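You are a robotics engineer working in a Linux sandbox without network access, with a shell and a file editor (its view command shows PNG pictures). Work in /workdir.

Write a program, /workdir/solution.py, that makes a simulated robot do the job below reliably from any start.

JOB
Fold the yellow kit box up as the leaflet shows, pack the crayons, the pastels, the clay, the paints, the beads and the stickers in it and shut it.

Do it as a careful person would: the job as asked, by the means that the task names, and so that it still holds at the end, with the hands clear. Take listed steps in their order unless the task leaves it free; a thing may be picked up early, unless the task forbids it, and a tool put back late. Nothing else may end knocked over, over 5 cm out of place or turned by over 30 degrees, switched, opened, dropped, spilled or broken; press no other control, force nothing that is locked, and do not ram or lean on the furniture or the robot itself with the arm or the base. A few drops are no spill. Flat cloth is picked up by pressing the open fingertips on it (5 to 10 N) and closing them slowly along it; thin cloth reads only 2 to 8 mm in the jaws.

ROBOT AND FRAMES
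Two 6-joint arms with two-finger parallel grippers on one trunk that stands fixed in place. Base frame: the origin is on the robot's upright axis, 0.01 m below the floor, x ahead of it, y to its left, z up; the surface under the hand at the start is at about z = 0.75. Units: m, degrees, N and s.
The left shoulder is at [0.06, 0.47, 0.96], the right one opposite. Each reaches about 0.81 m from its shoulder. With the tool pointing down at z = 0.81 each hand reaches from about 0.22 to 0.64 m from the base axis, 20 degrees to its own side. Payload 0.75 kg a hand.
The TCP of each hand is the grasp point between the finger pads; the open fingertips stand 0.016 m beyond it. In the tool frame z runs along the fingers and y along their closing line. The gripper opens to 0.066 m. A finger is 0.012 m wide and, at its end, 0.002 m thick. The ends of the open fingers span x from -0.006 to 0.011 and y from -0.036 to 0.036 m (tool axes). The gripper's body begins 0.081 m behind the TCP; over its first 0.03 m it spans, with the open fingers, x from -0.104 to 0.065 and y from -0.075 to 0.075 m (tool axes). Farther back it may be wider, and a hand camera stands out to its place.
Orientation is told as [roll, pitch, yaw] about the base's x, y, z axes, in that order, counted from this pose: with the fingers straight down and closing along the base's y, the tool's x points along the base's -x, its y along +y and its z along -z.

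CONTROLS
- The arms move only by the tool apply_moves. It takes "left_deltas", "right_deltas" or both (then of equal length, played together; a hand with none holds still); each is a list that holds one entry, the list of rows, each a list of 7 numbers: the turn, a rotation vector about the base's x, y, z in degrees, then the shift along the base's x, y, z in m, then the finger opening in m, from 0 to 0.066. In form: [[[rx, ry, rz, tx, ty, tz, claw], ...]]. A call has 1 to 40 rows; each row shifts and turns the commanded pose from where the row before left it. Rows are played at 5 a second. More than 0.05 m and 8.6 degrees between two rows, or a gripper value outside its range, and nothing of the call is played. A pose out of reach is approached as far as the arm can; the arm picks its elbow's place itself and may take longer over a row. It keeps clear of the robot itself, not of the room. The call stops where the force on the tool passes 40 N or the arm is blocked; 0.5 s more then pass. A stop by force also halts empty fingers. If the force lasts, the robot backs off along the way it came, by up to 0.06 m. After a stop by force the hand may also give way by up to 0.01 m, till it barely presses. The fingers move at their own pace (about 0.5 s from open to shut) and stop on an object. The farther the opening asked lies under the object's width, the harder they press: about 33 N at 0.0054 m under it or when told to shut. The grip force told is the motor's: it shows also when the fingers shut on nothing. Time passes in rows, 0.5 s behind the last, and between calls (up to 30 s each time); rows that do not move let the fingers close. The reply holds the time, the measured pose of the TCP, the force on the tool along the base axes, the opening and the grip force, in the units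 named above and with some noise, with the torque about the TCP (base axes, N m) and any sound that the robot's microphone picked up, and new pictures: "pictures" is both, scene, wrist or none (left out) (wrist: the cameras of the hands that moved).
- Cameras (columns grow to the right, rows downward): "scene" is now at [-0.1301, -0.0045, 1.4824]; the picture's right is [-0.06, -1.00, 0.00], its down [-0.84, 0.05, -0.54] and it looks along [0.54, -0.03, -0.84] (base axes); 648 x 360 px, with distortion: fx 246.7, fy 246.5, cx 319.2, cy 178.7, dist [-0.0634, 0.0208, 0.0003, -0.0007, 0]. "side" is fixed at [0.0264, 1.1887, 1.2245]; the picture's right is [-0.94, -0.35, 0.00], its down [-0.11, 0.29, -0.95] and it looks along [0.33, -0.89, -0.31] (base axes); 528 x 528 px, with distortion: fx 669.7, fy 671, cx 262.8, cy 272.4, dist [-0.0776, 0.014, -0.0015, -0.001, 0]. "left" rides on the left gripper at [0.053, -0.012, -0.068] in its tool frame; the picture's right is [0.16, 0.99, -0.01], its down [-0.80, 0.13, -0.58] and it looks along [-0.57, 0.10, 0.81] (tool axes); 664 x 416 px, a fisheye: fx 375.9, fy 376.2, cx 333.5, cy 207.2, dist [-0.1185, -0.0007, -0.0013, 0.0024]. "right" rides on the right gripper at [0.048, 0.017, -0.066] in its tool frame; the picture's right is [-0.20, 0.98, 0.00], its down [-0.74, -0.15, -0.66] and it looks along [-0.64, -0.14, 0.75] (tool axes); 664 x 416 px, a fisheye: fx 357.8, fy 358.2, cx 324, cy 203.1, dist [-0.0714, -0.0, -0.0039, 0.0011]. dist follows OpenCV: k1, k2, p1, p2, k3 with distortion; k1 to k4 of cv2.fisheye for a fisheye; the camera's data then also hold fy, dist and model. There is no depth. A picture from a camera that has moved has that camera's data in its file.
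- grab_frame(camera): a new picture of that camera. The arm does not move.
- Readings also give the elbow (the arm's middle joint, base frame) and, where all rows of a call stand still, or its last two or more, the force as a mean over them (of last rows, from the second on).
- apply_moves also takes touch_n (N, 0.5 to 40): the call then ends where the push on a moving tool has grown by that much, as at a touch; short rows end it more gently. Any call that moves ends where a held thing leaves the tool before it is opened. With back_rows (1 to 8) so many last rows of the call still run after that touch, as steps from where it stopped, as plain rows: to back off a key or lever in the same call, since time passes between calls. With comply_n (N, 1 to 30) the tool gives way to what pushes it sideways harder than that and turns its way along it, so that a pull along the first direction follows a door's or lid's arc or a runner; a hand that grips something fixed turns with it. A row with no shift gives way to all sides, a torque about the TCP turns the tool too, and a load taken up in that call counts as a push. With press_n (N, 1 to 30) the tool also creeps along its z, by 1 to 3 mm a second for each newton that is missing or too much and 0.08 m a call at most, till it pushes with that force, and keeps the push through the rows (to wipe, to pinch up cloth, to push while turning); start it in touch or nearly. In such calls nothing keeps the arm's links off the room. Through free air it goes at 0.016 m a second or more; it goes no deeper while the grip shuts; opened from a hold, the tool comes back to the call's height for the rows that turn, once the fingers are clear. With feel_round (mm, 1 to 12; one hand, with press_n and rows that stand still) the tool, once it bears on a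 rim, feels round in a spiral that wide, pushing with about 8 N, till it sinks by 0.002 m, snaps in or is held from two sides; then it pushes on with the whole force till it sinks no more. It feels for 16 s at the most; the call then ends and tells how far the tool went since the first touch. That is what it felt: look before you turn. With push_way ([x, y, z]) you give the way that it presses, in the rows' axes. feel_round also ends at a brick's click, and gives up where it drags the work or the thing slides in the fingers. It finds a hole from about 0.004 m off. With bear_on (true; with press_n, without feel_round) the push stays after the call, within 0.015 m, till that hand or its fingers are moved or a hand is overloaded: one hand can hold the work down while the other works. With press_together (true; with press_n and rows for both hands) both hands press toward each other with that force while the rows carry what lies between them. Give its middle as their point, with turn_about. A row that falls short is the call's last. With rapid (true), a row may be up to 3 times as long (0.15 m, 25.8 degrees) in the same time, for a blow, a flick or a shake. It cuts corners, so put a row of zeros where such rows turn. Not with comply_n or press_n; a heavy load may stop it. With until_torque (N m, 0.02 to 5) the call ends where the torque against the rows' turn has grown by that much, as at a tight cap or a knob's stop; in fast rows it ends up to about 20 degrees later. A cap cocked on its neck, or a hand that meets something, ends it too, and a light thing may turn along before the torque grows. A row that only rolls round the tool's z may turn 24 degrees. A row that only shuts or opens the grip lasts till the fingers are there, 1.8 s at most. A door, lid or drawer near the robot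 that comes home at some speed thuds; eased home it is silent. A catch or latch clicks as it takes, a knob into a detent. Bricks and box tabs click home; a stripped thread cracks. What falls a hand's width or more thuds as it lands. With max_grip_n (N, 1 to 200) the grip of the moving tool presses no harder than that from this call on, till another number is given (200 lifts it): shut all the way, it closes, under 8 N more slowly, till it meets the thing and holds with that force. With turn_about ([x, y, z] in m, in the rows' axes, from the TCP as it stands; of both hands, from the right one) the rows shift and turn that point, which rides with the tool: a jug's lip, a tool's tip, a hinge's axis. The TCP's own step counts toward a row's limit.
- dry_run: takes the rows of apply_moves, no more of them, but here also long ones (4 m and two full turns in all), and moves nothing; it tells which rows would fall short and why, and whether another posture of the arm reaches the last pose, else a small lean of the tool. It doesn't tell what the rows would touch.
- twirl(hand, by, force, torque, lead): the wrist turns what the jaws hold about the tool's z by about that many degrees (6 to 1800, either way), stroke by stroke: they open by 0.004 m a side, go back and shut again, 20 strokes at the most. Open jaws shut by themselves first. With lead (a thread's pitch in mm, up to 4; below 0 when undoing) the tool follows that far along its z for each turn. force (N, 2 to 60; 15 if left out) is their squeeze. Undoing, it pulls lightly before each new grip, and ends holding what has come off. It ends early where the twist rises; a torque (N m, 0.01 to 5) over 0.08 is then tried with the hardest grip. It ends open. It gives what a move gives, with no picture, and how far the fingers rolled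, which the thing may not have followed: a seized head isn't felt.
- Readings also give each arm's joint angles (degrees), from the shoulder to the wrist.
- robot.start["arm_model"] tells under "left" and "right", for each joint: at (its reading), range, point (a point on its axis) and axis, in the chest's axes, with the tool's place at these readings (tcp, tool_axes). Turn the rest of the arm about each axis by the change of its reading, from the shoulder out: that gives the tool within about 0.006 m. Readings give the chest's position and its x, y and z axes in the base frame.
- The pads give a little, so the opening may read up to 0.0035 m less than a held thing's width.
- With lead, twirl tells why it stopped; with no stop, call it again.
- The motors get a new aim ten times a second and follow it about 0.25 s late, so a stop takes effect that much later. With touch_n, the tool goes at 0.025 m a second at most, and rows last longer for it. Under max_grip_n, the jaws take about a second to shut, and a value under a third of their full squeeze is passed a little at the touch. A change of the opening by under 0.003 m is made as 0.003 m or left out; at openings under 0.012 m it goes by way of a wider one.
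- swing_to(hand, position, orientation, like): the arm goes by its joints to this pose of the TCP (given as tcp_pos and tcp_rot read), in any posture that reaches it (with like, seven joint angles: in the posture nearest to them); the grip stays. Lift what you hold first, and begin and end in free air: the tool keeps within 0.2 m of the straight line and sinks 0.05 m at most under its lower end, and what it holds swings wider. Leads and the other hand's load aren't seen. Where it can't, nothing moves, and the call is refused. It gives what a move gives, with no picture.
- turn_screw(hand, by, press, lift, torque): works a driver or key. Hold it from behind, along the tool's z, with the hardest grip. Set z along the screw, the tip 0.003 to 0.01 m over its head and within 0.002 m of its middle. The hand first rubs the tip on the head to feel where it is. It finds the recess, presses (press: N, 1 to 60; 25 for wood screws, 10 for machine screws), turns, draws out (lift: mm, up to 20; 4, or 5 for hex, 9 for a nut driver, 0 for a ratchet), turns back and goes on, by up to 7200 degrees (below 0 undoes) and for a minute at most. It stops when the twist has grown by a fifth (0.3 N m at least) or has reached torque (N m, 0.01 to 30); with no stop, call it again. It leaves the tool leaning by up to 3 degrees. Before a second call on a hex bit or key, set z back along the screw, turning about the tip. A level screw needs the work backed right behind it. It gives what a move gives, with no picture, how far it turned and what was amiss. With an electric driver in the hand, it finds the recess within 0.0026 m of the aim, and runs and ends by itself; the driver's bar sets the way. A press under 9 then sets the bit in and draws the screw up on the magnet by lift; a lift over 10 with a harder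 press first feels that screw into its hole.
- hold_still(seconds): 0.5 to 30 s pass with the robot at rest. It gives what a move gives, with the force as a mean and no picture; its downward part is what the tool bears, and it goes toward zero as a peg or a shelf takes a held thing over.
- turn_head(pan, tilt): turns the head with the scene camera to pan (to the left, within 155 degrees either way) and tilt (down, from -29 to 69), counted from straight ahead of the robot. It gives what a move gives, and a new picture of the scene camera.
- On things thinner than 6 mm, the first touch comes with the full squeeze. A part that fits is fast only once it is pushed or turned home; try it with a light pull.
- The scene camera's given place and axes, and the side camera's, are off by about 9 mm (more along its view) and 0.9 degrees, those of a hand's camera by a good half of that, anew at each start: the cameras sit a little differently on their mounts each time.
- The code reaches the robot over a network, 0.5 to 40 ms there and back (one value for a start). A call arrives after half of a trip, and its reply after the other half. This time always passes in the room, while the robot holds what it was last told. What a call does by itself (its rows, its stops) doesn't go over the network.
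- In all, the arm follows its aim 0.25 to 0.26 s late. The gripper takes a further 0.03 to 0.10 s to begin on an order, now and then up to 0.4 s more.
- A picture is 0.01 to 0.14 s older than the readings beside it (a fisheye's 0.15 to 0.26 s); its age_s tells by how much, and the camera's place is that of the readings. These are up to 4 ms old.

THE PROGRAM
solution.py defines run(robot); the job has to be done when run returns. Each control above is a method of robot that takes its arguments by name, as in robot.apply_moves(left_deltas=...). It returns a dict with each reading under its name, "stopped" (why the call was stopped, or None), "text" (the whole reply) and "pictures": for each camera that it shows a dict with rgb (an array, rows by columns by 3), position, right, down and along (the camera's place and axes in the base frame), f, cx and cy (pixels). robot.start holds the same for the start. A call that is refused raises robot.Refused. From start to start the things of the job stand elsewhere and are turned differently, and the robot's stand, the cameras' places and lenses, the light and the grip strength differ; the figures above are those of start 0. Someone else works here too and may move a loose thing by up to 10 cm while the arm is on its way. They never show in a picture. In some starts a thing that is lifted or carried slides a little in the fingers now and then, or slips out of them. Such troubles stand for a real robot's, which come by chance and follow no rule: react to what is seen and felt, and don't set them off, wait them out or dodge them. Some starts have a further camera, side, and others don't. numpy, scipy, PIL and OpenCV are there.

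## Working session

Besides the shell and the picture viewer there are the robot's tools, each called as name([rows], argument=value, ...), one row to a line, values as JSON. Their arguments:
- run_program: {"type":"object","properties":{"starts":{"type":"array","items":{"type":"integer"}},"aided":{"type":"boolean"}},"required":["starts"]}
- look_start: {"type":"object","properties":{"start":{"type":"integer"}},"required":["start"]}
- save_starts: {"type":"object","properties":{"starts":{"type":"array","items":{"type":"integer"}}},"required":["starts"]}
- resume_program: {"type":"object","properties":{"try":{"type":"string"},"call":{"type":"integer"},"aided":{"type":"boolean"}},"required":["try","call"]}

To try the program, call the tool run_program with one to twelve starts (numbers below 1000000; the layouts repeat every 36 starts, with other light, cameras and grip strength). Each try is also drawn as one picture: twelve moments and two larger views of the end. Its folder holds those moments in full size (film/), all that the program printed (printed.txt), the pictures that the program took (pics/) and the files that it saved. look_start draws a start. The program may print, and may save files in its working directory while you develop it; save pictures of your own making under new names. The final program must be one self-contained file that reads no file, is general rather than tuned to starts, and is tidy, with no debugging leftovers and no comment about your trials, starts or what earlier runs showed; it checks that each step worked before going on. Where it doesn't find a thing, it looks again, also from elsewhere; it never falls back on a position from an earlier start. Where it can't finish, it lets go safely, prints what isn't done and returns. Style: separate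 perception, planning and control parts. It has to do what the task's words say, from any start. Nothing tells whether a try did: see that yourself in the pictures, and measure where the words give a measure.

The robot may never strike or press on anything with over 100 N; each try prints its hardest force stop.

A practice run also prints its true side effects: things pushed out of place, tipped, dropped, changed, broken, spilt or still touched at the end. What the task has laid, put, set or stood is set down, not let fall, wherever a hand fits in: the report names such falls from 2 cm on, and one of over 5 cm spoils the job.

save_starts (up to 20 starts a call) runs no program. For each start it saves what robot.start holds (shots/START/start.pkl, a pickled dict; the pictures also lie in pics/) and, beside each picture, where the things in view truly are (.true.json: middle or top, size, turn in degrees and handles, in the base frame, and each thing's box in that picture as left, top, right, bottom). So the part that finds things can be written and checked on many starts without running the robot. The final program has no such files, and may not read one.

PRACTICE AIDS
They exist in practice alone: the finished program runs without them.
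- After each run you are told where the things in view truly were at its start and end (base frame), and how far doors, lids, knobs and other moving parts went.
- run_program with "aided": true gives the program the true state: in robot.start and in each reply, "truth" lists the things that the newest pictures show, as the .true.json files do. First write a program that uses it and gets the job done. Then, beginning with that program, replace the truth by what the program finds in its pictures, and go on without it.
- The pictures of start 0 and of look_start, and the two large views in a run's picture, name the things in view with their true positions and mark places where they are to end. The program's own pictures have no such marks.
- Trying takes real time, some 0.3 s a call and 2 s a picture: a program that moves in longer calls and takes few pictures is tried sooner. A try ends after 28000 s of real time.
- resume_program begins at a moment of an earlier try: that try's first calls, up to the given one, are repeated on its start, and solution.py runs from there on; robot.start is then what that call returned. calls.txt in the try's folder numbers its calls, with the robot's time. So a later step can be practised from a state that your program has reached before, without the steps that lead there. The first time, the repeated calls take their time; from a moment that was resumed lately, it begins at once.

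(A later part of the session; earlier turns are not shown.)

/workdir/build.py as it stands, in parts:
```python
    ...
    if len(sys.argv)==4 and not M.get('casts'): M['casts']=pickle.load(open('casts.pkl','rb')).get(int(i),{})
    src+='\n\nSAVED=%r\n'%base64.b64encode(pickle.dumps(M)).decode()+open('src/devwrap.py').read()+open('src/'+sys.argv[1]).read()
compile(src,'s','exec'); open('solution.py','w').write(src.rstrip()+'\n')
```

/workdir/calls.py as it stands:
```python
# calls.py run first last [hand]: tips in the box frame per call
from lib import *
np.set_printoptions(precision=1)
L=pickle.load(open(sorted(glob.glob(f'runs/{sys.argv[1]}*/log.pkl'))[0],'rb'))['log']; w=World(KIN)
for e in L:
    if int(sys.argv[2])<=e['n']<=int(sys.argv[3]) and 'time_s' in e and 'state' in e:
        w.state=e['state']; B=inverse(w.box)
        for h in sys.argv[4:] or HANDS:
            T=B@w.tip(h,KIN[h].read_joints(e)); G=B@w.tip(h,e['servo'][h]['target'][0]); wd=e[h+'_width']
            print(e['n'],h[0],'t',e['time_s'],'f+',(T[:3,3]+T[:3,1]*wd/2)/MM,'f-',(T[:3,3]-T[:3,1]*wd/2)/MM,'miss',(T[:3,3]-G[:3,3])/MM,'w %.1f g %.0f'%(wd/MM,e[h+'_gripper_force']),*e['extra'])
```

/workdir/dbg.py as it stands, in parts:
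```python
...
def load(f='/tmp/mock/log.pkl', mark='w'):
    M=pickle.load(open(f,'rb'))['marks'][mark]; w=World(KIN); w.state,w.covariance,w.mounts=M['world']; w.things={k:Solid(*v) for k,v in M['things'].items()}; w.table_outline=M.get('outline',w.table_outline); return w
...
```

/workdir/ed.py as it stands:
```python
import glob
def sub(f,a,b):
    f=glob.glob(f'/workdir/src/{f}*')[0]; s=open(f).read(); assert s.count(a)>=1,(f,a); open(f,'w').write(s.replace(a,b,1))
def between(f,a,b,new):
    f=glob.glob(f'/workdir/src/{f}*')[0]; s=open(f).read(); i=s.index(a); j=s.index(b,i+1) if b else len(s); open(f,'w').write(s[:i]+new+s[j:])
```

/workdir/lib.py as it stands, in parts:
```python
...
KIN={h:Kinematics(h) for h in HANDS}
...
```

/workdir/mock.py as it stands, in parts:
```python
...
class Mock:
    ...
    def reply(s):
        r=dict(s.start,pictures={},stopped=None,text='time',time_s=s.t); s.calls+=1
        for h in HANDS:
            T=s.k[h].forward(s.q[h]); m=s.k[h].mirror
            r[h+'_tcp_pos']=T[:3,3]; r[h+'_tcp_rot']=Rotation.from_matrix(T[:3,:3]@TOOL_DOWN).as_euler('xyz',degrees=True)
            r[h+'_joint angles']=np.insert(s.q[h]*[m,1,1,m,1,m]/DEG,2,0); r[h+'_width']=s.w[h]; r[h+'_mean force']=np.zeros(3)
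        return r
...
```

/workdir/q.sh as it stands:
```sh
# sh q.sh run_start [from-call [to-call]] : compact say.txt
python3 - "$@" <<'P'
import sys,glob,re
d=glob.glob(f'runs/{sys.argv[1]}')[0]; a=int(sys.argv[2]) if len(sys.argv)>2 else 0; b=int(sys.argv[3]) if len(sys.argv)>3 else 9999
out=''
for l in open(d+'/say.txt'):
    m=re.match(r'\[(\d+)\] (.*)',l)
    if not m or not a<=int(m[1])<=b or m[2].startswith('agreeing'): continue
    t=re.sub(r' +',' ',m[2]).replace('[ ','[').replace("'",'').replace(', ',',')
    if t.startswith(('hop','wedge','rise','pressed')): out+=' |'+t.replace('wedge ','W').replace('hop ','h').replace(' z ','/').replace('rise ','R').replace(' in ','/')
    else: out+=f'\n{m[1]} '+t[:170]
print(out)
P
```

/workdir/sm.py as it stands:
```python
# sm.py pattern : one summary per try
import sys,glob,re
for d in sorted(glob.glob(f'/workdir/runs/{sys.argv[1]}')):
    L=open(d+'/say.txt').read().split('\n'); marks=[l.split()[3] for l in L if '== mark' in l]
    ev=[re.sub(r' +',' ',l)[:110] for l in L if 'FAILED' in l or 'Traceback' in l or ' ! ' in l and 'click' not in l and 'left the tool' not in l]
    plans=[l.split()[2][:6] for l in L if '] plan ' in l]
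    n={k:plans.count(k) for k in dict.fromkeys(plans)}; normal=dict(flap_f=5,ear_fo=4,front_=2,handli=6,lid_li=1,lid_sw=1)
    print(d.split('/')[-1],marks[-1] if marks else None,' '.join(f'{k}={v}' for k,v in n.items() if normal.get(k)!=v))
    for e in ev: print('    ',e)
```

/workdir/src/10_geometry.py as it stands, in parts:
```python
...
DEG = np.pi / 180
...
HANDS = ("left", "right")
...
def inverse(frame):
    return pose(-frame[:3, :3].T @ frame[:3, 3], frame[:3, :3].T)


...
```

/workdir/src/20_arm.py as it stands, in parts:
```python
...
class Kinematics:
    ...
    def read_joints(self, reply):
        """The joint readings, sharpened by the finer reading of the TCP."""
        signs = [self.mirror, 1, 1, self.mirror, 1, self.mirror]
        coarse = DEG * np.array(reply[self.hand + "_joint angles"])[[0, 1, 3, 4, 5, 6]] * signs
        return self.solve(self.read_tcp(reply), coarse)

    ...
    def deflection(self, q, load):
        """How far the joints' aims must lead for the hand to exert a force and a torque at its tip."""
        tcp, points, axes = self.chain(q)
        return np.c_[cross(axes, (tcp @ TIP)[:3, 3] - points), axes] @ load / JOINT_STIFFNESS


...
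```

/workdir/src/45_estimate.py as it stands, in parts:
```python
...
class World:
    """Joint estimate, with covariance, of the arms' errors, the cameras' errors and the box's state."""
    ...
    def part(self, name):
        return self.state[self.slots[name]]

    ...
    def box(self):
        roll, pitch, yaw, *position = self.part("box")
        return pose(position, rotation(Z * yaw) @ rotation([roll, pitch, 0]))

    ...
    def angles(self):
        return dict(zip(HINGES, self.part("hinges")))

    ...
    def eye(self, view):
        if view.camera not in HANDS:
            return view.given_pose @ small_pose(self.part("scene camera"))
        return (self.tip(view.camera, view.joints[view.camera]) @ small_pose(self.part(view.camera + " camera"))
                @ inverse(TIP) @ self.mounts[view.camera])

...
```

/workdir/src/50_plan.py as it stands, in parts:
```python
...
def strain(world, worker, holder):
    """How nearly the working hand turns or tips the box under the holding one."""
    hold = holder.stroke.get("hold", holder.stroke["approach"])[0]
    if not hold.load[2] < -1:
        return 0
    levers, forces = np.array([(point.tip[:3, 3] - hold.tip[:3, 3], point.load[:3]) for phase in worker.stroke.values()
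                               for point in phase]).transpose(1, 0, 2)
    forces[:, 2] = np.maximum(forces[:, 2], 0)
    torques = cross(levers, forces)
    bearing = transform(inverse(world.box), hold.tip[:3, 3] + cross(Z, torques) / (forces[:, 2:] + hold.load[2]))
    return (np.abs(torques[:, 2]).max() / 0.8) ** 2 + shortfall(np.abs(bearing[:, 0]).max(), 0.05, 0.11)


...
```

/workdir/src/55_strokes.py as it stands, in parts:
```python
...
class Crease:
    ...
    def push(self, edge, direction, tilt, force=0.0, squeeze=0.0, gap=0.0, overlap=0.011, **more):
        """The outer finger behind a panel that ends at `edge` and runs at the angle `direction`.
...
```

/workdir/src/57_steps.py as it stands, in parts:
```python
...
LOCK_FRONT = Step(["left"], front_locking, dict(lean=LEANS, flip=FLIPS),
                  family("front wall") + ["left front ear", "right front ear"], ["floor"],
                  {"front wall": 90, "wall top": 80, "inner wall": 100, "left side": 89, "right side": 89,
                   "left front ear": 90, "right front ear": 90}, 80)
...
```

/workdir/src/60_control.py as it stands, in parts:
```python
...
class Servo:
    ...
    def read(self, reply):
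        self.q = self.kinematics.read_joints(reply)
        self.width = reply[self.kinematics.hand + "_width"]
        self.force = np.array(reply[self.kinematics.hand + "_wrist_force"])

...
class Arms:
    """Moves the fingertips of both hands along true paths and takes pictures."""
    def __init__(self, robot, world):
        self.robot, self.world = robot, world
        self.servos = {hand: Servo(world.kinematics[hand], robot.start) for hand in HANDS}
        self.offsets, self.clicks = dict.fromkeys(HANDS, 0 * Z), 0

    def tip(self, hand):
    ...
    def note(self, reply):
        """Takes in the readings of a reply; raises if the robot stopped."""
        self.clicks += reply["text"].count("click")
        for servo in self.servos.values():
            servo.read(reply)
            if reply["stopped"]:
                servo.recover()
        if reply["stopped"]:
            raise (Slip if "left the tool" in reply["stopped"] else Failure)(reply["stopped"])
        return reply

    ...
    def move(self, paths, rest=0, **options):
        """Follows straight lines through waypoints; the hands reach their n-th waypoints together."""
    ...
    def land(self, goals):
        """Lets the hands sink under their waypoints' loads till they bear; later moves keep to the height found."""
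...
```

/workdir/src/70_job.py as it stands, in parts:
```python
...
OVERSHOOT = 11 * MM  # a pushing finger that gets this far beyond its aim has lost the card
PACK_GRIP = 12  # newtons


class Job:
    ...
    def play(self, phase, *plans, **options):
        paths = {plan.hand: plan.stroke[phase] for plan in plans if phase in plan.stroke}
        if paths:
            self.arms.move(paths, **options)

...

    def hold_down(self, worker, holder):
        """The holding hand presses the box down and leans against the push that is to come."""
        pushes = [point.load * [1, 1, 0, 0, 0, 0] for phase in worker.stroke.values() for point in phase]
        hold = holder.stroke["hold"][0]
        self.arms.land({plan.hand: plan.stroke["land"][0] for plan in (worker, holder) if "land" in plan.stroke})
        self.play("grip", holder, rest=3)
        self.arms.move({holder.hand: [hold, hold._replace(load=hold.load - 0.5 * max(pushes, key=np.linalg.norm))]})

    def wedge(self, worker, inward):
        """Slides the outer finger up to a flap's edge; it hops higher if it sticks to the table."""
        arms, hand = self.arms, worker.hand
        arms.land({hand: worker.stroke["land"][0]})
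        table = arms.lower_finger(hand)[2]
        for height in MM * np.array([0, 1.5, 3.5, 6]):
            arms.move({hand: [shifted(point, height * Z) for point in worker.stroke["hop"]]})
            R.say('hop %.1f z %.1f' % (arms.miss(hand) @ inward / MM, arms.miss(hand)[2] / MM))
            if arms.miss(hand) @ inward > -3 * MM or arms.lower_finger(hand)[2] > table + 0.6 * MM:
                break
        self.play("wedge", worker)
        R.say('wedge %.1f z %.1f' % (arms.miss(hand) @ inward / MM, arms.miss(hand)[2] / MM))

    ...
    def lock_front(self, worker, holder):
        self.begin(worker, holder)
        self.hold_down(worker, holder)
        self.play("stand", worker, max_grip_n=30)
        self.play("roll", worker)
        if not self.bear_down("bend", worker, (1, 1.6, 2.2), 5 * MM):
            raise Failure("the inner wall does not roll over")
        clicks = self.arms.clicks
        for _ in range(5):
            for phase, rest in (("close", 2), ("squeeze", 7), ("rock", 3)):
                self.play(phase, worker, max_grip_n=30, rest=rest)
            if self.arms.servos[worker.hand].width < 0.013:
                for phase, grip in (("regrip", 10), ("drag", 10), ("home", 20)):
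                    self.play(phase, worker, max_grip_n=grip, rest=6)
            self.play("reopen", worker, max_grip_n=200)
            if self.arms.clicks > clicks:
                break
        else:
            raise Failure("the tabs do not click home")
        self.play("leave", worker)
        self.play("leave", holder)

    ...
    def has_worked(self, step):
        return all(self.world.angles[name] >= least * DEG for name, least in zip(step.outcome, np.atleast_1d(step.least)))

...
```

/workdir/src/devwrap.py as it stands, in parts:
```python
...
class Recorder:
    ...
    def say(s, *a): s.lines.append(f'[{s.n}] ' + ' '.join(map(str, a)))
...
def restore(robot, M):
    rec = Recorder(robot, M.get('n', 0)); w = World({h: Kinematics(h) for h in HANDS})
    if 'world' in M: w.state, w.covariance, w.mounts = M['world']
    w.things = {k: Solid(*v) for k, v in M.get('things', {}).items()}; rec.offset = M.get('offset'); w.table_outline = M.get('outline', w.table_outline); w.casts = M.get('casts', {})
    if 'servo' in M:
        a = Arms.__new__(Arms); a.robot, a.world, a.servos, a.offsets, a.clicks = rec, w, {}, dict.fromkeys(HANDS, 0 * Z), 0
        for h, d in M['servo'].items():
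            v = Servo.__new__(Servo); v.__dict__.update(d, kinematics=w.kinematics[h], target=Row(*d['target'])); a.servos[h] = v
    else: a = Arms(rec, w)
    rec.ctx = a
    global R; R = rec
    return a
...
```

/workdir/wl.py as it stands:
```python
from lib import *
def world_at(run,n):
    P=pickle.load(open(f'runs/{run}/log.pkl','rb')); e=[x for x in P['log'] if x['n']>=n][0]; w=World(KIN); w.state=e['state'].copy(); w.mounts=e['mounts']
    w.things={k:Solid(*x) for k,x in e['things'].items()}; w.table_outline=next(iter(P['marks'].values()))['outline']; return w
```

```bash
cd /workdir && python3 - <<'E'
from ed import *
sub('60','''        self.offsets, self.clicks = dict.fromkeys(HANDS, 0 * Z), 0
''','''        self.offsets = dict.fromkeys(HANDS, 0 * Z)  # what a hand has learnt by touch; added to its waypoints
        self.clicks, self.overloaded = 0, []
''')
sub('60','''        if reply["stopped"]:
            raise (Slip''','''        if reply["stopped"]:
            self.overloaded = re.findall(r"(\\w+) hand\\): the force", reply["stopped"])
            raise (Slip''')
sub('70','''        """The holding hand presses the box down and leans against the push that is to come."""
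        pushes = [point.load * [1, 1, 0, 0, 0, 0] for phase in worker.stroke.values() for point in phase]
        hold = holder.stroke["hold"][0]
''','''        """The holding hand presses the box down, more gently after an overload, and leans against the coming push."""
        pushes = [point.load * [1, 1, 0, 0, 0, 0] for phase in worker.stroke.values() for point in phase]
        hold = holder.stroke["hold"][0]
        if holder.hand in self.arms.overloaded:
            hold = hold._replace(load=0.6 * hold.load)
        self.arms.overloaded = []
''')
sub('70','''        clicks = self.arms.clicks
''','''        clicks = 0 if self.has_worked(LOCK_FRONT) else self.arms.clicks
''')
s=open('src/devwrap.py').read()
s=s.replace("a = Arms.__new__(Arms); a.robot,","a = Arms.__new__(Arms); a.overloaded = []; a.robot,")
open('src/devwrap.py','w').write(s)
E
grep -h "stopped in" runs/078_start161/calls.txt | head -3; python3 sm.py '078*'; sh q.sh 078_start155 | cut -c1-230 | grep -A1 flap_fold
```

```text
078_start144 l draggi=8 handli=7
     [559] FAILED the fingers have missed the pack
078_start146 s flap_f=2 ear_fo=1
     [124] Traceback run:2621 experiment:2679 fold_box:2515 work_off:2424 perform:2413 Failure('there is no room fo
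078_start147 l draggi=4 handli=8 raking=1
     [420] FAILED stopped in row 8 (right hand): the held thing left the tool; the commanded pose 
     [506] FAILED the fingers have missed the pack
078_start149 l front_=3 draggi=4 handli=7 raking=1
     [167] ! stopped in row 5 (right hand): FORCE at 40 N (the readings are from af
     [167] FAILED stopped in row 5 (right hand): the force on the tool passed its limit at 40 N (t
     [614] FAILED the fingers have missed the pack
078_start150 l draggi=5
078_start152 l draggi=3 handli=7
     [499] FAILED the fingers have missed the pack
078_start153 l draggi=4
078_start155 l flap_f=8 draggi=7
078_start156 l draggi=4 lid_pr=1
078_start159 l draggi=6
078_start161 l flap_f=6 front_=5 draggi=4
     [188] ! stopped in row 16 (right hand): FORCE at 40 N (the readings are from a
     [188] FAILED stopped in row 16 (right hand): the force on the tool passed its limit at 40 N (
     [208] ! stopped in row 2 (right hand): FORCE at 43 N (the readings are from af
     [208] FAILED stopped in row 2 (right hand): the force on the tool passed its limit at 43 N (t
     [235] ! stopped in row 2 (right hand): FORCE at 40 N (the readings are from af
     [235] FAILED stopped in row 2 (right hand): the force on the tool passed its limit at 40 N (t
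     [256] ! stopped in row 2 (right hand): FORCE at 40 N (the readings are from af
     [256] FAILED stopped in row 2 (right hand): the force on the tool passed its limit at 40 N (t
     [429] ! stopped in row 11 (right hand): FORCE at 40 N (the readings are from a
     [429] FAILED stopped in row 11 (right hand): the force on the tool passed its limit at 40 N (
078_start162 l draggi=7 lid_pr=1
36 plan flap_fold r 0.43 [left side,0.07,30,-1,20] l 0.16 [0.04,0.02,15,-25,180] |hop! 3.6 |h-1.9/0.4 |W-2.0/-0.0 |R3.2/-1.0 |h-1.3/-0.9 |W-0.3/0.5 |h-0.8/-0.3 |W5.1/0.6
74 seen err 0.9 -1.3 -0.2 ls=2/0 lfe=-0/0 lbe=1/0
74 plan flap_fold r 0.38 [left side,0.07,30,-1,20] l 0.16 [0.04,0.02,15,-25,180] |hop! 3.6 |h-1.3/0.2 |W-3.1/0.1 |R3.1/-2.3 |h-0.4/1.6 |W-0.0/0.5 |h-3.0/-0.7 |W20.3/0.7
110 seen err 0.9 -1.6 -0.4 ls=2/1 lfe=0/0 lbe=1/0
110 plan flap_fold r 0.22 [left side,0.07,20,-1,20] l 0.17 [0.04,0.02,15,-25,180] |hop! 0.1 |h1.4/4.3 |W52.0/3.8 |h0.1/1.1 |W-0.0/0.3 |R3.0/0.3 |h-0.5/-0.7 |W0.4/1.4 |h-4.3/-0.8 |h-2.6/-2.3 |W17.9/1.0
152 seen err 1.1 -1.5 -0.2 ls=1/0 lfe=0/0 lbe=2/0
152 plan flap_fold r 0.20 [left side,0.07,20,-1,20] l 0.17 [0.04,0.02,15,-25,180] |hop! -1.4 |h-1.3/1.8 |W-4.2/2.7 |R4.2/-4.2 |h-2.0/-0.7 |W-0.4/0.1 |h0.2/-0.6 |W0.0/1.0
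185 seen err 0.1 -0.8 -0.3 ls=86/86 lfe=-11/-12 lbe=-13/-12
185 plan flap_fold l 0.19 [right side,0.01,-20,1,20] r 0.72 [0.0,0.06,38,-25,180] |hop! -0.9 |h0.9/1.8 |W-0.7/0.2 |R3.2/-0.5 |h-0.5/2.7 |W-0.6/0.5 |h-0.4/0.5 |W1.4/0.4
225 seen err -0.2 0.3 0.2 rs=90/90 rfe=-31/-31 rbe=-32/-31
--
415 plan flap_fold r 0.03 [lid flap,0,0,-1,20] l 0.40 [0.04,0.17,28,-25,180] |hop! -0.9 |h0.1/-0.9 |W1.2/0.2 |R3.8/1.2 |h0.1/-0.6 |W-0.2/0.3 |h-2.5/-0.8 |W1.2/0.2
453 seen err -0.4 -1.1 -0.3 lf=58/61
453 plan flap_fold r 0.70 [right lid wing,0,30,-1,20] l 0.47 [0.0,0.17,28,-25,180] |hop! 0.8 |h-2.6/-0.4 |W3.3/0.5 |R4.1/3.2 |h-4.0/-0.8 |h-3.2/-1.7 |W-0.2/0.1 |h-3.8/-1.3 |h-3.6/-2.8 |h-4.9/-3.6 |W3.4/0.9
491 seen err 0.0 -0.4 -0.5 rlw=104/99
--
504 plan flap_fold r 0.31 [left lid wing,0,20,1,20] l 0.40 [0.0,0.17,28,-25,180] |hop! -3.4 |h-0.9/-1.2 |W3.1/0.9 |R2.7/3.1 |h-0.8/1.0 |W2.2/0.9 |h1.2/-0.5 |W5.9/1.4
541 seen err -0.2 -0.4 0.2 rbe=86/93 rlw=108/99 llw=104/102
```

```bash
cd /workdir && python3 calls.py 078_start155 46 66 right | cut -c1-110; python3 calls.py 078_start155 88 102 right | cut -c1-110;  python3 calls.py 078_start155 165 177 right | cut -c1-110; sed -n 1,40p src/30_box.py
```

```text
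46 r t 99.0 f+ [-88.   72.   16.5] f- [-152.6   71.9    3.6] miss [ 0.8  1.9 -2.2] w 65.9 g 0
47 r t 100.1 f+ [-88.7  71.3  16.4] f- [-152.7   71.7    3.5] miss [ 0.4  1.5 -0.1] w 65.3 g 0
48 r t 101.1 f+ [-87.1  67.4  17.5] f- [-151.9   67.6    5.1] miss [-1.9 -2.5  0.4] w 66.0 g 0
49 r t 104.0 f+ [-83.7  71.5  15.9] f- [-148.5   70.5    3.9] miss [-2.  1. -0.] w 66.0 g 0
50 r t 105.0 f+ [-83.4  71.5  16.9] f- [-148.2   70.9    4.5] miss [-1.7  1.2 -2.8] w 66.0 g 0
51 r t 105.9 f+ [-82.9  72.1  17.1] f- [-147.7   71.6    4.6] miss [-1.2  1.9 -5. ] w 66.0 g 1
52 r t 106.8 f+ [-82.7  72.2  19.3] f- [-147.5   71.8    6.7] miss [-1.   2.  -5.2] w 66.0 g 0
53 r t 108.3 f+ [-87.3  68.4  16.3] f- [-152.1   68.4    3.6] miss [ 2.4 -1.6 -1. ] w 66.0 g 0
54 r t 109.2 f+ [-87.8  68.6  16. ] f- [-152.3   68.4    3.6] miss [ 2.  -1.5 -2.4] w 65.7 g 0
55 r t 110.2 f+ [-87.7  68.8  15.8] f- [-152.2   68.4    3.6] miss [ 2.1 -1.4 -0.1] w 65.7 g 0
56 r t 111.1 f+ [-87.5  68.6  16.1] f- [-152.3   68.7    3.6] miss [-1.3 -1.4 -0.9] w 66.0 g 0
57 r t 114.0 f+ [-82.9  71.6  16.3] f- [-147.8   70.4    4.2] miss [-0.3  1.   0.5] w 66.0 g 0
58 r t 116.9 f+ [-14.5  75.9  43.1] f- [-78.   70.4  26. ] miss [60.1  3.1 -2.6] w 66.0 g 0
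59 r t 119.4 f+ [-93.3  68.4  17.6] f- [-158.1   68.7    5. ] miss [-1.6 -1.4 -0.4] w 66.0 g 0
60 r t 120.4 f+ [-92.8  69.6  15.8] f- [-157.4   69.3    3.5] miss [-3.  -0.6 -2.5] w 65.8 g 0
61 r t 121.3 f+ [-93.   69.3  15.8] f- [-157.5   69.3    3.5] miss [-3.2 -0.7 -0.1] w 65.6 g 0
62 r t 122.2 f+ [-86.9  67.9  16.5] f- [-151.7   67.7    4. ] miss [-0.8 -2.2 -0.3] w 66.0 g 0
63 r t 125.1 f+ [-77.6  71.6  16.4] f- [-142.4   70.4    4. ] miss [5.1 1.  0.6] w 66.0 g 0
64 r t 128.1 f+ [-15.8  74.6  44.2] f- [-79.2  68.7  27.1] miss [58.9  1.6 -1.4] w 66.0 g 0
65 r t 131.0 f+ [43.6 89.  30.7] f- [-17.8  85.9   6.8] miss [ 47.1  17.5 -18.7] w 66.0 g 0
66 r t 137.5 f+ [43.8 89.3 30.7] f- [-17.6  86.1   6.7] miss [ 47.3  17.7 -18.7] w 66.0 g 0
88 r t 183.1 f+ [-84.   71.6  18.9] f- [-148.8   71.3    6.4] miss [-2.3  1.5 -5.2] w 66.0 g 1
89 r t 184.6 f+ [-92.3  67.5  17.2] f- [-157.    67.5    4.5] miss [-1.2 -2.5 -0.2] w 66.0 g 0
90 r t 185.5 f+ [-92.6  69.   15.9] f- [-157.3   68.1    3.8] miss [-1.5 -1.4 -2.4] w 65.8 g 0
91 r t 186.4 f+ [-92.4  69.   15.9] f- [-157.1   68.1    3.7] miss [-1.4 -1.4 -0. ] w 65.8 g 0
92 r t 187.4 f+ [-87.9  67.7  18.6] f- [-152.7   67.7    6.1] miss [-0.4 -2.3  1.6] w 66.0 g 0
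93 r t 190.3 f+ [-84.   71.6  16.4] f- [-148.9   70.5    4.2] miss [-0.   1.   0.5] w 66.0 g 0
94 r t 193.4 f+ [-19.6  78.4  43.5] f- [-83.4  73.   27.7] miss [54.8  5.7 -0.9] w 66.0 g 0
95 r t 196.1 f+ [-94.5  68.8  18.2] f- [-159.3   69.     5.5] miss [-1.5 -1.1  0. ] w 66.0 g 0
96 r t 197.0 f+ [-94.2  69.   16.2] f- [-158.9   69.     3.7] miss [-3.1 -1.  -2.3] w 65.9 g 0
97 r t 197.9 f+ [-94.2  69.5  15.8] f- [-158.8   69.     3.7] miss [-3.1 -0.8 -0.2] w 65.7 g 0
98 r t 198.8 f+ [-90.5  69.1  16.4] f- [-155.3   69.2    3.8] miss [-3.  -0.9 -0.7] w 66.0 g 0
99 r t 201.7 f+ [-63.8  74.2  17. ] f- [-128.4   71.8    4. ] miss [20.3  3.   0.7] w 66.0 g 0
100 r t 204.9 f+ [-18.8  79.3  43.1] f- [-82.6  73.7  27.1] miss [55.6  6.5 -1.3] w 66.0 g 0
101 r t 207.8 f+ [45.7 95.2 34. ] f- [-15.8  92.2  10.2] miss [ 50.5  23.7 -15.5] w 66.0 g 0
102 r t 214.3 f+ [45.  95.8 33.8] f- [-16.5  92.9   9.8] miss [ 49.8  24.3 -15.8] w 66.0 g 0
165 r t 344.3 f+ [-94.5  71.4  15.4] f- [-159.1   71.     3.1] miss [-1.4  1.2 -2.1] w 65.7 g 0
166 r t 345.2 f+ [-94.6  71.5  15.4] f- [-159.    70.9    3.2] miss [-1.4  1.2  0. ] w 65.6 g 0
167 r t 346.2 f+ [-91.4  70.8  16. ] f- [-156.2   71.1    3.3] miss [-2.   1.  -0.7] w 66.0 g 0
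168 r t 349.1 f+ [-86.3  72.   15.4] f- [-151.2   71.5    3.4] miss [-0.4  1.8  0.1] w 66.0 g 0
169 r t 352.0 f+ [-16.9  93.4  44.2] f- [-80.6  87.3  28.1] miss [60.  20.3 -0.1] w 66.0 g 0
170 r t 354.6 f+ [-95.2  70.9  16.7] f- [-159.9   71.     4. ] miss [-0.2  1.  -0.9] w 66.0 g 0
171 r t 355.5 f+ [-95.6  72.4  15.1] f- [-160.1   71.6    3.1] miss [-2.5  2.  -2.4] w 65.6 g 0
172 r t 356.4 f+ [-95.5  72.   15.3] f- [-160.1   71.4    3.1] miss [-2.5  1.7  0.1] w 65.8 g 0
173 r t 357.3 f+ [-89.3  71.   16. ] f- [-154.    71.     3.1] miss [ 0.2  1.  -0.6] w 66.0 g 0
174 r t 360.2 f+ [-85.9  71.8  16.5] f- [-150.7   71.7    3.9] miss [0.  1.7 1. ] w 66.0 g 0
175 r t 363.2 f+ [-79.   71.5  41.1] f- [-143.3   71.5   26.4] miss [-2.5  1.5 -2.3] w 66.0 g 0
176 r t 366.2 f+ [-10.8  70.2  51.2] f- [-73.1  69.1  29.2] miss [-4.5 -0.3  3.2] w 66.0 g 0
177 r t 372.7 f+ [-8.3 71.8 48. ] f- [-70.6  70.4  26.1] miss [-2.   1.1  0.1] w 66.0 g 0
# ======================================================================================
# Model of the box: origin under the middle of its floor, x to its right side, y to its back
# ======================================================================================
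CARD = 0.003
HALF_WIDTH, HALF_DEPTH, WALL, LID = 0.0965, 0.0915, 0.05, 0.1746
EAR_CREASE = 0.0883
Panel = namedtuple("Panel", "parent pivot axis outline creases")


def make_panels():
    """The blank's panels as they lie flat. `creases` numbers the outline's edges that are not cut."""
    def symmetric(half):
        return half + [(-x, y) for x, y in half[::-1]]

    panels = {
        "floor": Panel(None, (0, 0), X, symmetric([(0.0965, -0.0915), (0.0965, 0.0915)]), (0, 1, 2, 3)),
        "front wall": Panel("floor", (0, -0.0915), -X, symmetric([(0.097, -0.1415), (0.097, -0.0915)]), (1, 3)),
        "wall top": Panel("front wall", (0, -0.1415), -X, symmetric([(0.094, -0.1485), (0.094, -0.1415)]), (1, 3)),
        "inner wall": Panel("wall top", (0, -0.1485), -X, symmetric(
            [(0.036, -0.195), (0.038, -0.1975), (0.068, -0.1975), (0.07, -0.195), (0.0905, -0.195),
             (0.0935, -0.1485)]), (5,)),
        "back wall": Panel("floor", (0, 0.0915), X, symmetric([(0.097, 0.0915), (0.097, 0.1417)]), (1, 3)),
        "lid": Panel("back wall", (0, 0.1417), X, symmetric([(0.094, 0.1417), (0.094, 0.3148)]), (0, 1, 2, 3)),
        "lid flap": Panel("lid", (0, 0.3148), X, symmetric([(0.09, 0.3148), (0.0785, 0.357)]), (3,)),
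    }
    sided = {
        "side": Panel("floor", (0.0965, 0), -Y, [(0.0965, -0.0883), (0.1465, -0.0883), (0.1465, 0.0883),
                                                 (0.0965, 0.0883)], (0, 2, 3)),
        "front ear": Panel("side", (0.122, -0.0883), -X, [(0.1, -0.0883), (0.1, -0.1465), (0.135, -0.1465),
                                                          (0.1447, -0.127), (0.1447, -0.0883)], (4,)),
        "back ear": Panel("side", (0.122, 0.0883), X, [(0.145, 0.0883), (0.145, 0.125), (0.135, 0.1445),
                                                       (0.1, 0.1445), (0.1, 0.0883)], (4,)),
        "lid wing": Panel("lid", (0.092, 0.228), -Y, [(0.094, 0.147), (0.108, 0.153), (0.122, 0.168),
                                                      (0.1365, 0.193), (0.1367, 0.291), (0.094, 0.3088)], (5,)),
    }
    for side, sign in (("right", 1), ("left", -1)):
        for name, panel in sided.items():
            panels[f"{side} {name}"] = Panel(
                f"{side} side" if panel.parent == "side" else panel.parent, (sign * panel.pivot[0], panel.pivot[1]),
                panel.axis * [1, sign, 1], [(sign * x, y) for x, y in panel.outline], panel.creases)
```

```bash
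cd /workdir && python3 calls.py 078_start155 96 104 left | cut -c1-110; python3 - <<'E'
from wl import *
for n in (40,80,115,160,190): print(n, world_at('078_start155',n).part('box')[2:5]*[57.3,1000,1000])
L=pickle.load(open('runs/078_start155/log.pkl','rb'))['log']
for e in L:
    if e['n'] in (57,58,63,64,65,93,94,98,99,100,101,168,169,174,175): print(e['n'],e['right_wrist_force'],e['right_joint angles'])
E
ls runs/078_start155/film
```

```text
96 l t 197.0 f+ [53.8 45.1  4. ] f- [ 27.7 -15.2   3.8] miss [ 0.8 -5.   0.2] w 65.7 g 0
97 l t 197.9 f+ [53.8 45.1  3.9] f- [ 27.7 -15.2   3.7] miss [ 0.8 -5.   0.1] w 65.7 g 0
98 l t 198.8 f+ [53.8 45.2  3.9] f- [ 27.6 -15.1   3.7] miss [ 0.7 -4.9  0.1] w 65.7 g 0
99 l t 201.7 f+ [53.8 45.3  4. ] f- [ 27.4 -15.    3.8] miss [ 0.6 -4.9  0.3] w 65.8 g 0
100 l t 204.9 f+ [54.3 45.7  3.9] f- [ 27.4 -14.4   3.9] miss [ 0.9 -4.3  0.2] w 65.8 g 0
101 l t 207.8 f+ [54.2 45.7  3.9] f- [ 27.3 -14.4   3.9] miss [ 0.7 -4.3  0.2] w 65.8 g 0
102 l t 214.3 f+ [54.2 45.7  3.9] f- [ 27.3 -14.4   3.9] miss [ 0.7 -4.3  0.2] w 65.8 g 0
103 l t 216.2 f+ [54.1 45.7  3.9] f- [ 27.3 -14.4   3.9] miss [ 0.7 -4.3  0.3] w 65.8 g 0
104 l t 217.1 f+ [54.  45.8  4. ] f- [ 27.1 -14.2   4. ] miss [ 0.5 -4.2  0.4] w 65.8 g 0
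40 [137.6599 468.1372  82.7452]
80 [133.9239 463.8108  84.4316]
115 [127.5539 455.1739  97.3054]
160 [122.8378 448.1919 106.597 ]
190 [121.7864 447.8968 100.337 ]
57 [10.0, -5.6, -2.5] [37.5, 50.2, 0.0, 74.6, 34.1, 31.7, -31.5]
58 [8.6, 6.9, -5.7] [42.8, 47.4, 0.0, 75.2, 37.1, 35.7, -30.0]
63 [17.4, 1.5, -3.8] [38.0, 50.2, 0.0, 74.6, 34.1, 31.8, -31.0]
64 [10.9, 8.7, -6.5] [42.6, 47.6, 0.0, 74.5, 37.0, 36.2, -30.2]
65 [-2.8, -3.1, 4.1] [47.5, 48.1, 0.0, 77.9, 44.2, 34.3, -28.6]
93 [14.7, -1.8, -2.6] [38.9, 48.1, 0.0, 78.9, 32.4, 28.0, -25.9]
94 [9.9, 9.2, -5.7] [44.4, 44.9, 0.0, 79.8, 34.4, 30.6, -24.3]
98 [8.9, 6.5, -6.5] [38.3, 48.2, 0.0, 79.1, 33.5, 27.0, -26.4]
99 [9.8, 0.4, -2.9] [40.8, 47.9, 0.0, 79.1, 32.5, 28.3, -25.0]
100 [10.1, 8.3, -5.9] [44.4, 45.0, 0.0, 79.8, 34.6, 30.8, -24.5]
101 [-0.3, 0.6, 2.5] [49.7, 46.0, 0.0, 81.5, 42.8, 30.4, -22.8]
168 [9.9, -4.3, -4.7] [45.0, 47.6, 0.0, 76.6, 14.0, 35.7, 6.3]
169 [-7.6, -5.1, -0.5] [51.0, 45.0, 0.0, 76.5, 18.6, 37.7, 5.0]
174 [2.5, -10.4, -2.1] [45.0, 47.5, 0.0, 76.8, 14.6, 35.5, 6.2]
175 [1.5, -13.9, 0.0] [45.0, 44.9, 0.0, 76.9, 17.3, 37.5, 5.1]
00_0s.png
01_95s.png
02_190s.png
03_373s.png
04_604s.png
05_756s.png
06_943s.png
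07_1198s.png
08_1445s.png
09_1587s.png
10_1746s.png
11_1818s.png
```

```bash
cd /workdir && python3 - <<'E'
from wl import *
np.set_printoptions(precision=1)
L=pickle.load(open('runs/078_start155/log.pkl','rb'))['log']
for e in L:
    if e['n'] in list(range(42,66))+list(range(97,102))+[168,169,174,175]:
        w=world_at('078_start155',e['n']) if e['n'] in (42,97,168) else w
        B=w.box[:3,:3].T; out=[]
        for h in HANDS:
            s=e['servo'][h]; q=KIN[h].read_joints(e); t=s['target']
            C=np.stack([KIN[h].deflection(q,a) for a in np.eye(6)[:3]],1)
            out+= [h[0],B@e[h+'_wrist_force'],B@t[2][:3],B@np.linalg.lstsq(C,t[0]+KIN[h].deflection(t[0],t[2])-q,rcond=None)[0]]
        print(e['n'],*out)
E
```

```text
42 l [-1.3  0.1  4.3] [0. 0. 0.] [ 1.4 -0.   1.6] r [-1.  -5.4  0.9] [0. 0. 0.] [-0.   0.5 -0.6]
43 l [ 3.6  0.  10.1] [-0.   0.  -6.8] [ 0.6  0.  -4.2] r [0.3 1.  9.7] [ 0.  0. -5.] [-0.  -1.1 -4.9]
44 l [14.2  0.1 17.8] [-0.   0.  -6.8] [-1.7  0.2 -8.6] r [ 1.1  6.  12.8] [ 0.  0. -5.] [-0.1 -2.9 -6.8]
45 l [ 6.  -0.8 13.9] [ -4.1  -0.  -17. ] [ -4.    0.1 -17.5] r [ 0.7  7.5 14.5] [ 0.  0. -5.] [-0.1 -2.9 -6.8]
46 l [ 7.7 -0.7 15.8] [ -4.1  -0.  -17. ] [ -4.2   0.1 -17.8] r [-1.4 -0.9  7.5] [ 0.  0. -5.] [-0.  -0.9 -4.6]
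47 l [ 6.4 -0.2 13.7] [ -4.1  -0.  -17. ] [ -4.3   0.1 -17.8] r [ 3.  14.5 15.5] [ 0.  0. -5.] [-0.1 -2.4 -6.4]
48 l [ 7.4  0.  14.6] [ -4.1  -0.  -17. ] [ -4.3   0.1 -17.9] r [ -2.2 -10.2  -4.9] [0. 0. 0.] [0.2 2.1 1.4]
49 l [ 8.1  0.  14.4] [ -4.1  -0.  -17. ] [ -3.8   0.  -17.5] r [-11.3  -5.1  -2.8] [ 6. -0. -1.] [ 6.  -4.5 -2.7]
50 l [ 8.6  0.4 15.5] [ -4.1  -0.  -17. ] [ -3.8   0.  -17.5] r [-12.1 -13.1  -8.2] [ 6.  -0.   0.5] [ 6.  -3.5  0.5]
51 l [ 8.2  0.2 15.4] [ -4.1  -0.  -17. ] [ -3.9  -0.  -17.6] r [-11.8  -9.1  -8.3] [ 6.  -0.   0.5] [ 6.  -3.3  1.7]
52 l [ 9.1  0.1 16.4] [ -4.1  -0.  -17. ] [ -3.9  -0.  -17.6] r [-13.6 -14.6  -8. ] [ 6.  -0.   0.5] [ 6.  -2.7  2. ]
53 l [ 6.8  0.4 13.9] [ -4.1  -0.  -17. ] [ -3.9  -0.  -17.6] r [2.  9.  5.4] [0. 0. 0.] [-0.2  1.5  1.4]
54 l [ 6.1  0.3 13.5] [ -4.1  -0.  -17. ] [ -3.9  -0.  -17.6] r [-0.  -7.9  6.2] [ 0.  0. -5.] [-0.   3.6 -1.5]
55 l [ 6.3  0.7 14.1] [ -4.1  -0.  -17. ] [ -3.9  -0.  -17.6] r [0.7 0.7 9.7] [ 0.  0. -5.] [-0.2  1.7 -3.5]
56 l [ 6.8  0.2 14.2] [ -4.1  -0.  -17. ] [ -3.9  -0.  -17.6] r [ -3.1 -11.3  -6.8] [0. 0. 0.] [0.2 1.3 1.4]
57 l [ 7.7  0.3 15. ] [ -4.1  -0.  -17. ] [ -4.   -0.  -17.7] r [-11.2  -2.6  -2.5] [ 6. -0. -1.] [ 5.9 -3.9 -3. ]
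58 l [10.6  0.6 15.2] [ -4.1  -0.  -17. ] [ -3.9   0.1 -17.4] r [ -1.7 -10.9  -5.7] [ 6.6 -0.   0.6] [ 0.1 -0.3  0.4]
59 l [ 9.8 -0.2 15.6] [ -4.1  -0.  -17. ] [ -3.5   0.1 -17.2] r [2.1 9.7 5.3] [0. 0. 0.] [-0.  -2.1 -0.4]
60 l [ 9.6 -0.2 14.8] [ -4.1  -0.  -17. ] [ -3.6   0.  -17.2] r [ -4.  -12.6   5.1] [ 0.  0. -5.] [ 0.3 -0.6 -3.4]
61 l [ 9.8  0.  15. ] [ -4.1  -0.  -17. ] [ -3.5   0.1 -17.1] r [-2.2 -7.8 10.5] [ 0.  0. -5.] [ 0.3 -0.8 -4.9]
62 l [10.9  0.3 16.3] [ -4.1  -0.  -17. ] [ -3.5   0.  -17.1] r [ -2.4 -12.8  -5.7] [0. 0. 0.] [0.  0.4 0.7]
63 l [11.5 -0.5 15.3] [ -4.1  -0.  -17. ] [ -3.6   0.  -17.2] r [-11.8 -12.8  -3.8] [ 6. -0. -1.] [ 5.3 -3.6 -3. ]
64 l [ 9.8 -0.2 15.1] [ -4.1  -0.  -17. ] [ -4.    0.  -17.5] r [ -2.2 -13.8  -6.5] [ 6.6 -0.   0.6] [ 0.4 -2.5 -1.3]
65 l [ 9.4  1.  15.9] [ -4.1  -0.  -17. ] [ -3.7   0.  -17.4] r [-0.   4.2  4.1] [ 5.1 -0.  -8.2] [-0.1  1.4  1.4]
97 l [ 7.6 -0.9 12.5] [ -4.  -0. -17.] [ -5.    0.8 -17.8] r [-1.5 -3.1 10.1] [ 0. -0. -5.] [ 0.4  0.4 -4.3]
98 l [ 8.6 -0.5 14.3] [ -4.  -0. -17.] [ -5.    0.7 -17.8] r [ -1.5 -10.9  -6.5] [0. 0. 0.] [0.3 0.1 0.5]
99 l [ 7.7 -1.6 13. ] [ -4.  -0. -17.] [ -4.9   0.7 -17.8] r [-6.5 -7.3 -2.9] [ 6.  0. -1.] [ 4.1 -5.8 -5.1]
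100 l [ 6.7 -0.5 12.3] [ -4.  -0. -17.] [ -5.2   0.6 -18.1] r [ -1.  -13.   -5.9] [6.4 0.  0.6] [ 0.4 -1.3 -1.1]
101 l [ 7.4 -0.9 13.8] [ -4.  -0. -17.] [ -5.3   0.6 -18.1] r [ 0.6 -0.2  2.5] [ 5.1  0.  -8.2] [-0.7  0.2 -0.7]
168 l [ 9.9 -0.8 17.4] [ -4.1  -0.  -17. ] [ -3.4   0.3 -16.2] r [-9.  -6.  -4.7] [ 6.  0. -1.] [ 6.5 -1.7 -2.1]
169 l [ 8.9 -0.2 16.1] [ -4.1  -0.  -17. ] [ -3.6   0.2 -16.3] r [-0.2  9.2 -0.5] [ 6.4 -0.   0.6] [-1.8  0.8  1.6]
174 l [ 9.4 -0.4 16.4] [ -4.1  -0.  -17. ] [ -3.2   0.3 -16. ] r [-10.1   3.5  -2.1] [ 6.  0. -1.] [ 6.5 -1.6 -2.8]
175 l [10.2 -0.  16.9] [ -4.1  -0.  -17. ] [ -3.4   0.3 -16.3] r [-12.5   6.3   0. ] [ 6.4 -0.   0.6] [6.3 1.5 2.7]
```

```bash
cd /workdir && cat > t17.py <<'E'
from lib import *
import ast
rows=[]
for d in sorted(sum([glob.glob('runs/'+p) for p in sys.argv[1:]],[])):
    S=open(d+'/say.txt').read().split('\n'); L=pickle.load(open(d+'/log.pkl','rb'))['log']; N={e['n']:e for e in L}
    for i,l in enumerate(S):
        m=re.match(r'\[(\d+)\] plan flap_fold (\w) [\d.]+ (\[.*?\]) (\w) [\d.]+ (\[.*\])',l)
        if not m: continue
        n=int(m[1]); W=ast.literal_eval(m[3]); H=ast.literal_eval(m[5])
        seen=next((x for x in S[i:] if 'seen err' in x),None)
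        if not seen: continue
        n2=int(re.match(r'\[(\d+)',seen)[1])
        if n2+1 not in N: continue
        w=World(KIN); w.state=N[n+1]['state']; B0=w.box; a0=w.angles[W[0]]/DEG; w.state=N[n2+1]['state']; D=inverse(B0)@w.box
        h='left' if m[4]=='l' else 'right'
        F=np.median([N[k][h+'_wrist_force'][2] for k in range(n+8,max(n+9,n2-10)) if h+'_wrist_force' in N[k]])
        y=W[1]+(0.228 if 'wing' in W[0] else 0)
        lever=(W[1]-H[0]) if 'flap' in W[0] else y-H[1]
        if a0<15: rows.append((abs(round(lever,3)),W[0].split()[-1],abs(D[1,0]/DEG),w.angles[W[0]]/DEG>20,F,d[5:],n,W))
from collections import defaultdict
G=defaultdict(list)
for r in rows: G[r[1],min(int(r[0]/0.02),4)].append(r)
for k,v in sorted(G.items()): print(k,len(v),'fail',sum(not r[3] for r in v),'turn',np.percentile([r[2] for r in v],[50,90,100]).round(1))
for r in rows:
    if not r[3]: print(r[0],r[1],'turn %.1f F %.0f'%(r[2],r[4]),*r[5:])
print(np.percentile([r[4] for r in rows],[0,10,50,90,100]))
E
python3 t17.py '070*' '072*' '077*' '078*'
```

```text
('flap', 0) 1 fail 0 turn [0.4 0.4 0.4]
('flap', 1) 4 fail 0 turn [0.3 0.4 0.4]
('flap', 2) 42 fail 1 turn [0.2 0.6 1.3]
('flap', 3) 1 fail 0 turn [0.1 0.1 0.1]
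('side', 1) 4 fail 0 turn [0.4 0.7 0.9]
('side', 2) 63 fail 4 turn [1.2 3.3 6.6]
('side', 3) 34 fail 3 turn [2.  3.7 3.9]
('side', 4) 1 fail 0 turn [1. 1. 1.]
('wing', 1) 20 fail 0 turn [0.3 1.1 1.3]
('wing', 2) 70 fail 2 turn [0.9 2.9 5.9]
('wing', 3) 1 fail 0 turn [0.8 0.8 0.8]
('wing', 4) 11 fail 6 turn [2.7 7.  7.4]
0.083 wing turn 7.0 F 23 070_start41 370 ['right lid wing', 0.025, 20, 1, 20]
0.06 side turn 2.9 F 23 070_start50 86 ['left side', -0.04, -20, -1, 20]
0.04 flap turn 0.2 F 25 070_start63 301 ['lid flap', 0, -10, -1, 0]
0.083 wing turn 2.6 F 24 070_start88 332 ['right lid wing', 0.025, 10, -1, 20]
0.083 wing turn 3.1 F 22 070_start88 369 ['right lid wing', 0.025, 10, -1, 20]
0.083 wing turn 7.0 F 23 072_start103 350 ['right lid wing', 0.025, 20, 1, 20]
0.05 side turn 2.1 F 24 072_start109 70 ['left side', -0.07, -40, -1, 0]
0.07 side turn 3.5 F 21 072_start115 84 ['right side', 0.01, 10, -1, 20]
0.06 side turn 3.7 F 22 072_start50 86 ['left side', -0.04, -20, -1, 20]
0.083 wing turn 1.6 F 25 072_start88 338 ['right lid wing', 0.025, 10, -1, 20]
0.058 wing turn 2.4 F 23 077_start133 340 ['right lid wing', 0, 30, 1, 20]
0.058 wing turn 2.5 F 20 077_start142 369 ['right lid wing', 0, 30, -1, 20]
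0.083 wing turn 1.9 F 24 077_start88 348 ['right lid wing', 0.025, 10, -1, 20]
0.05 side turn 3.7 F 15 078_start155 36 ['left side', 0.07, 30, -1, 20]
0.05 side turn 6.4 F 13 078_start155 74 ['left side', 0.07, 30, -1, 20]
0.05 side turn 4.7 F 13 078_start155 110 ['left side', 0.07, 20, -1, 20]
[12.85 20.21 23.2  25.4  27.4 ]
```

```bash
cd /workdir && python3 - <<'E'
from ed import *
sub('50',"(np.abs(torques[:, 2]).max() / 0.8) ** 2","(np.abs(torques[:, 2]).max() / 0.52) ** 4")
between('70','    def hold_down(self','    def wedge(self','''    def hold_down(self, worker, holder):
        """The holding hand presses the box down, more gently after an overload, and leans against the coming push."""
        arms, hold = self.arms, holder.stroke["hold"][0]
        pushes = [point.load * [1, 1, 0, 0, 0, 0] for phase in worker.stroke.values() for point in phase]
        pressing = hold.load * (0.6 if holder.hand in arms.overloaded else 1)
        bracing, arms.overloaded = pressing - 0.5 * max(pushes, key=np.linalg.norm), []
        arms.land({plan.hand: plan.stroke["land"][0] for plan in (worker, holder) if "land" in plan.stroke})
        self.play("grip", holder, rest=3)
        arms.move({holder.hand: [hold._replace(load=pressing), hold._replace(load=bracing)]})
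        lacking = FRICTION_READING - pressing[2] - arms.servos[holder.hand].force[2]
        R.say('hop? %.1f' % lacking)
        if lacking > 4 and "land" in holder.stroke:
            arms.move({holder.hand: [hold._replace(load=bracing - np.r_[min(lacking, 8) * Z, 0, 0, 0])]})

''')
sub('70','''PACK_GRIP = 12  # newtons
''','''PACK_GRIP = 12  # newtons
FRICTION_READING = 6  # newtons that the joints' friction adds to the reading of a hand that presses down
''')
E
cat ed.py; sed -n '/def hold_down/,/def pry/p' src/70_job.py | head -30; cat mockall.sh; cat src/e7.py; cat build.py
```

```text
import glob
def sub(f,a,b):
    f=glob.glob(f'/workdir/src/{f}*')[0]; s=open(f).read(); assert s.count(a)>=1,(f,a); open(f,'w').write(s.replace(a,b,1))
def between(f,a,b,new):
    f=glob.glob(f'/workdir/src/{f}*')[0]; s=open(f).read(); i=s.index(a); j=s.index(b,i+1) if b else len(s); open(f,'w').write(s[:i]+new+s[j:])
    def hold_down(self, worker, holder):
        """The holding hand presses the box down, more gently after an overload, and leans against the coming push."""
        arms, hold = self.arms, holder.stroke["hold"][0]
        pushes = [point.load * [1, 1, 0, 0, 0, 0] for phase in worker.stroke.values() for point in phase]
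        pressing = hold.load * (0.6 if holder.hand in arms.overloaded else 1)
        bracing, arms.overloaded = pressing - 0.5 * max(pushes, key=np.linalg.norm), []
        arms.land({plan.hand: plan.stroke["land"][0] for plan in (worker, holder) if "land" in plan.stroke})
        self.play("grip", holder, rest=3)
        arms.move({holder.hand: [hold._replace(load=pressing), hold._replace(load=bracing)]})
        lacking = FRICTION_READING - pressing[2] - arms.servos[holder.hand].force[2]
        R.say('hop? %.1f' % lacking)
        if lacking > 4 and "land" in holder.stroke:
            arms.move({holder.hand: [hold._replace(load=bracing - np.r_[min(lacking, 8) * Z, 0, 0, 0])]})

    def wedge(self, worker, inward):
        """Slides the outer finger up to a flap's edge; it hops higher if it sticks to the table."""
        arms, hand = self.arms, worker.hand
        arms.land({hand: worker.stroke["land"][0]})
        table = arms.lower_finger(hand)[2]
        for height in MM * np.array([0, 1.5, 3.5, 6]):
            arms.move({hand: [shifted(point, height * Z) for point in worker.stroke["hop"]]})
            R.say('hop %.1f z %.1f' % (arms.miss(hand) @ inward / MM, arms.miss(hand)[2] / MM))
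            if arms.miss(hand) @ inward > -3 * MM or arms.lower_finger(hand)[2] > table + 0.6 * MM:
                break
        self.play("wedge", worker)
        R.say('wedge %.1f z %.1f' % (arms.miss(hand) @ inward / MM, arms.miss(hand)[2] / MM))

    def pry(self, worker):
# mockall.sh starts...
for i in "$@"; do echo $i; done | xargs -P2 -I{} sh -c 'echo {} $(python3 mock.py {} 2>&1 | tail -2 | tr "\n" " " | cut -c1-200) drags $(grep -c "plan dragging" /tmp/mock{}/say.txt) moves $(grep -c "plan handling" /tmp/mock{}/say.txt) fails $(grep -c FAILED /tmp/mock{}/say.txt)'
def experiment(a, w):
    j = spy(Job(a), SPY)
    parts = dict(cal=lambda: calibrated(a), **{t: partial(j.fold_box, [g]) for t, g in zip(['s', 'e', 'f1', 'f2', 'b', 'w'], FOLDING)}, p=j.pack_box, l=j.shut_box)
    done = pickle.loads(base64.b64decode(SAVED)).get('name')
    if done in ('f2', 'b', 'w', 'p'): w.locked = list(LOCK_FRONT.outcome); w.expect({k: v * DEG for k, v in LOCK_FRONT.outcome.items()})
    if done == 'p': j.watcher.packed = set(PACKS); j.watcher.survey()
    for tag in list(parts)[list(parts).index(done) + 1 if done else 0:]:
        parts[tag]()
        if tag != 'cal': R.mark(tag)
        if tag == UNTIL: break
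SPY = ()
UNTIL = ''
import sys,glob,pickle,base64
# build.py exp.py [calN | run mark]
def mark_at(f,name):
    P=pickle.load(open(f,'rb'))
    if name in P['marks']: return dict(P['marks'][name],name=name)
    n=int(name); k,M=[(k,m) for k,m in P['marks'].items() if m['n']<=n][-1]; L={e['n']:e for e in P['log']}
    e=[L[j] for j in sorted(L) if j<=n and 'time_s' in L[j]][-1]; S=L[n]['servo'] if L[n] is not e else {h:dict(v,q=L[n+1]['servo'][h]['q'],w=L[n+1]['servo'][h]['w']) for h,v in e['servo'].items()}
    return dict(M,name=k,n=n,world=(L[n+1]['state'],*M['world'][1:]),things=L[n+1].get('things',M['things']),servo={h:dict(v,width=v['w']) for h,v in S.items()})
src=''.join(open(f).read() for f in sorted(glob.glob('src/[0-9]*.py')))
if len(sys.argv)>1:
    M={}
    if len(sys.argv)==3: M=dict(world=pickle.load(open(sys.argv[2]+'.pkl','rb')))
    if len(sys.argv)==4:
        f=glob.glob(f'runs/{sys.argv[2]}*/log.pkl')[0]; M=mark_at(f,sys.argv[3]); print('resume',f.split('/')[1],'call',M['n'])
    i=sys.argv[2][3:] if len(sys.argv)==3 else f.split('/')[1].split('start')[1] if len(sys.argv)==4 else ''
    if M.get('offset') is None and glob.glob(f'off{i}.pkl'): M['offset']=pickle.load(open(f'off{i}.pkl','rb'))
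    if len(sys.argv)==4 and not M.get('casts'): M['casts']=pickle.load(open('casts.pkl','rb')).get(int(i),{})
    src+='\n\nSAVED=%r\n'%base64.b64encode(pickle.dumps(M)).decode()+open('src/devwrap.py').read()+open('src/'+sys.argv[1]).read()
compile(src,'s','exec'); open('solution.py','w').write(src.rstrip()+'\n')
```

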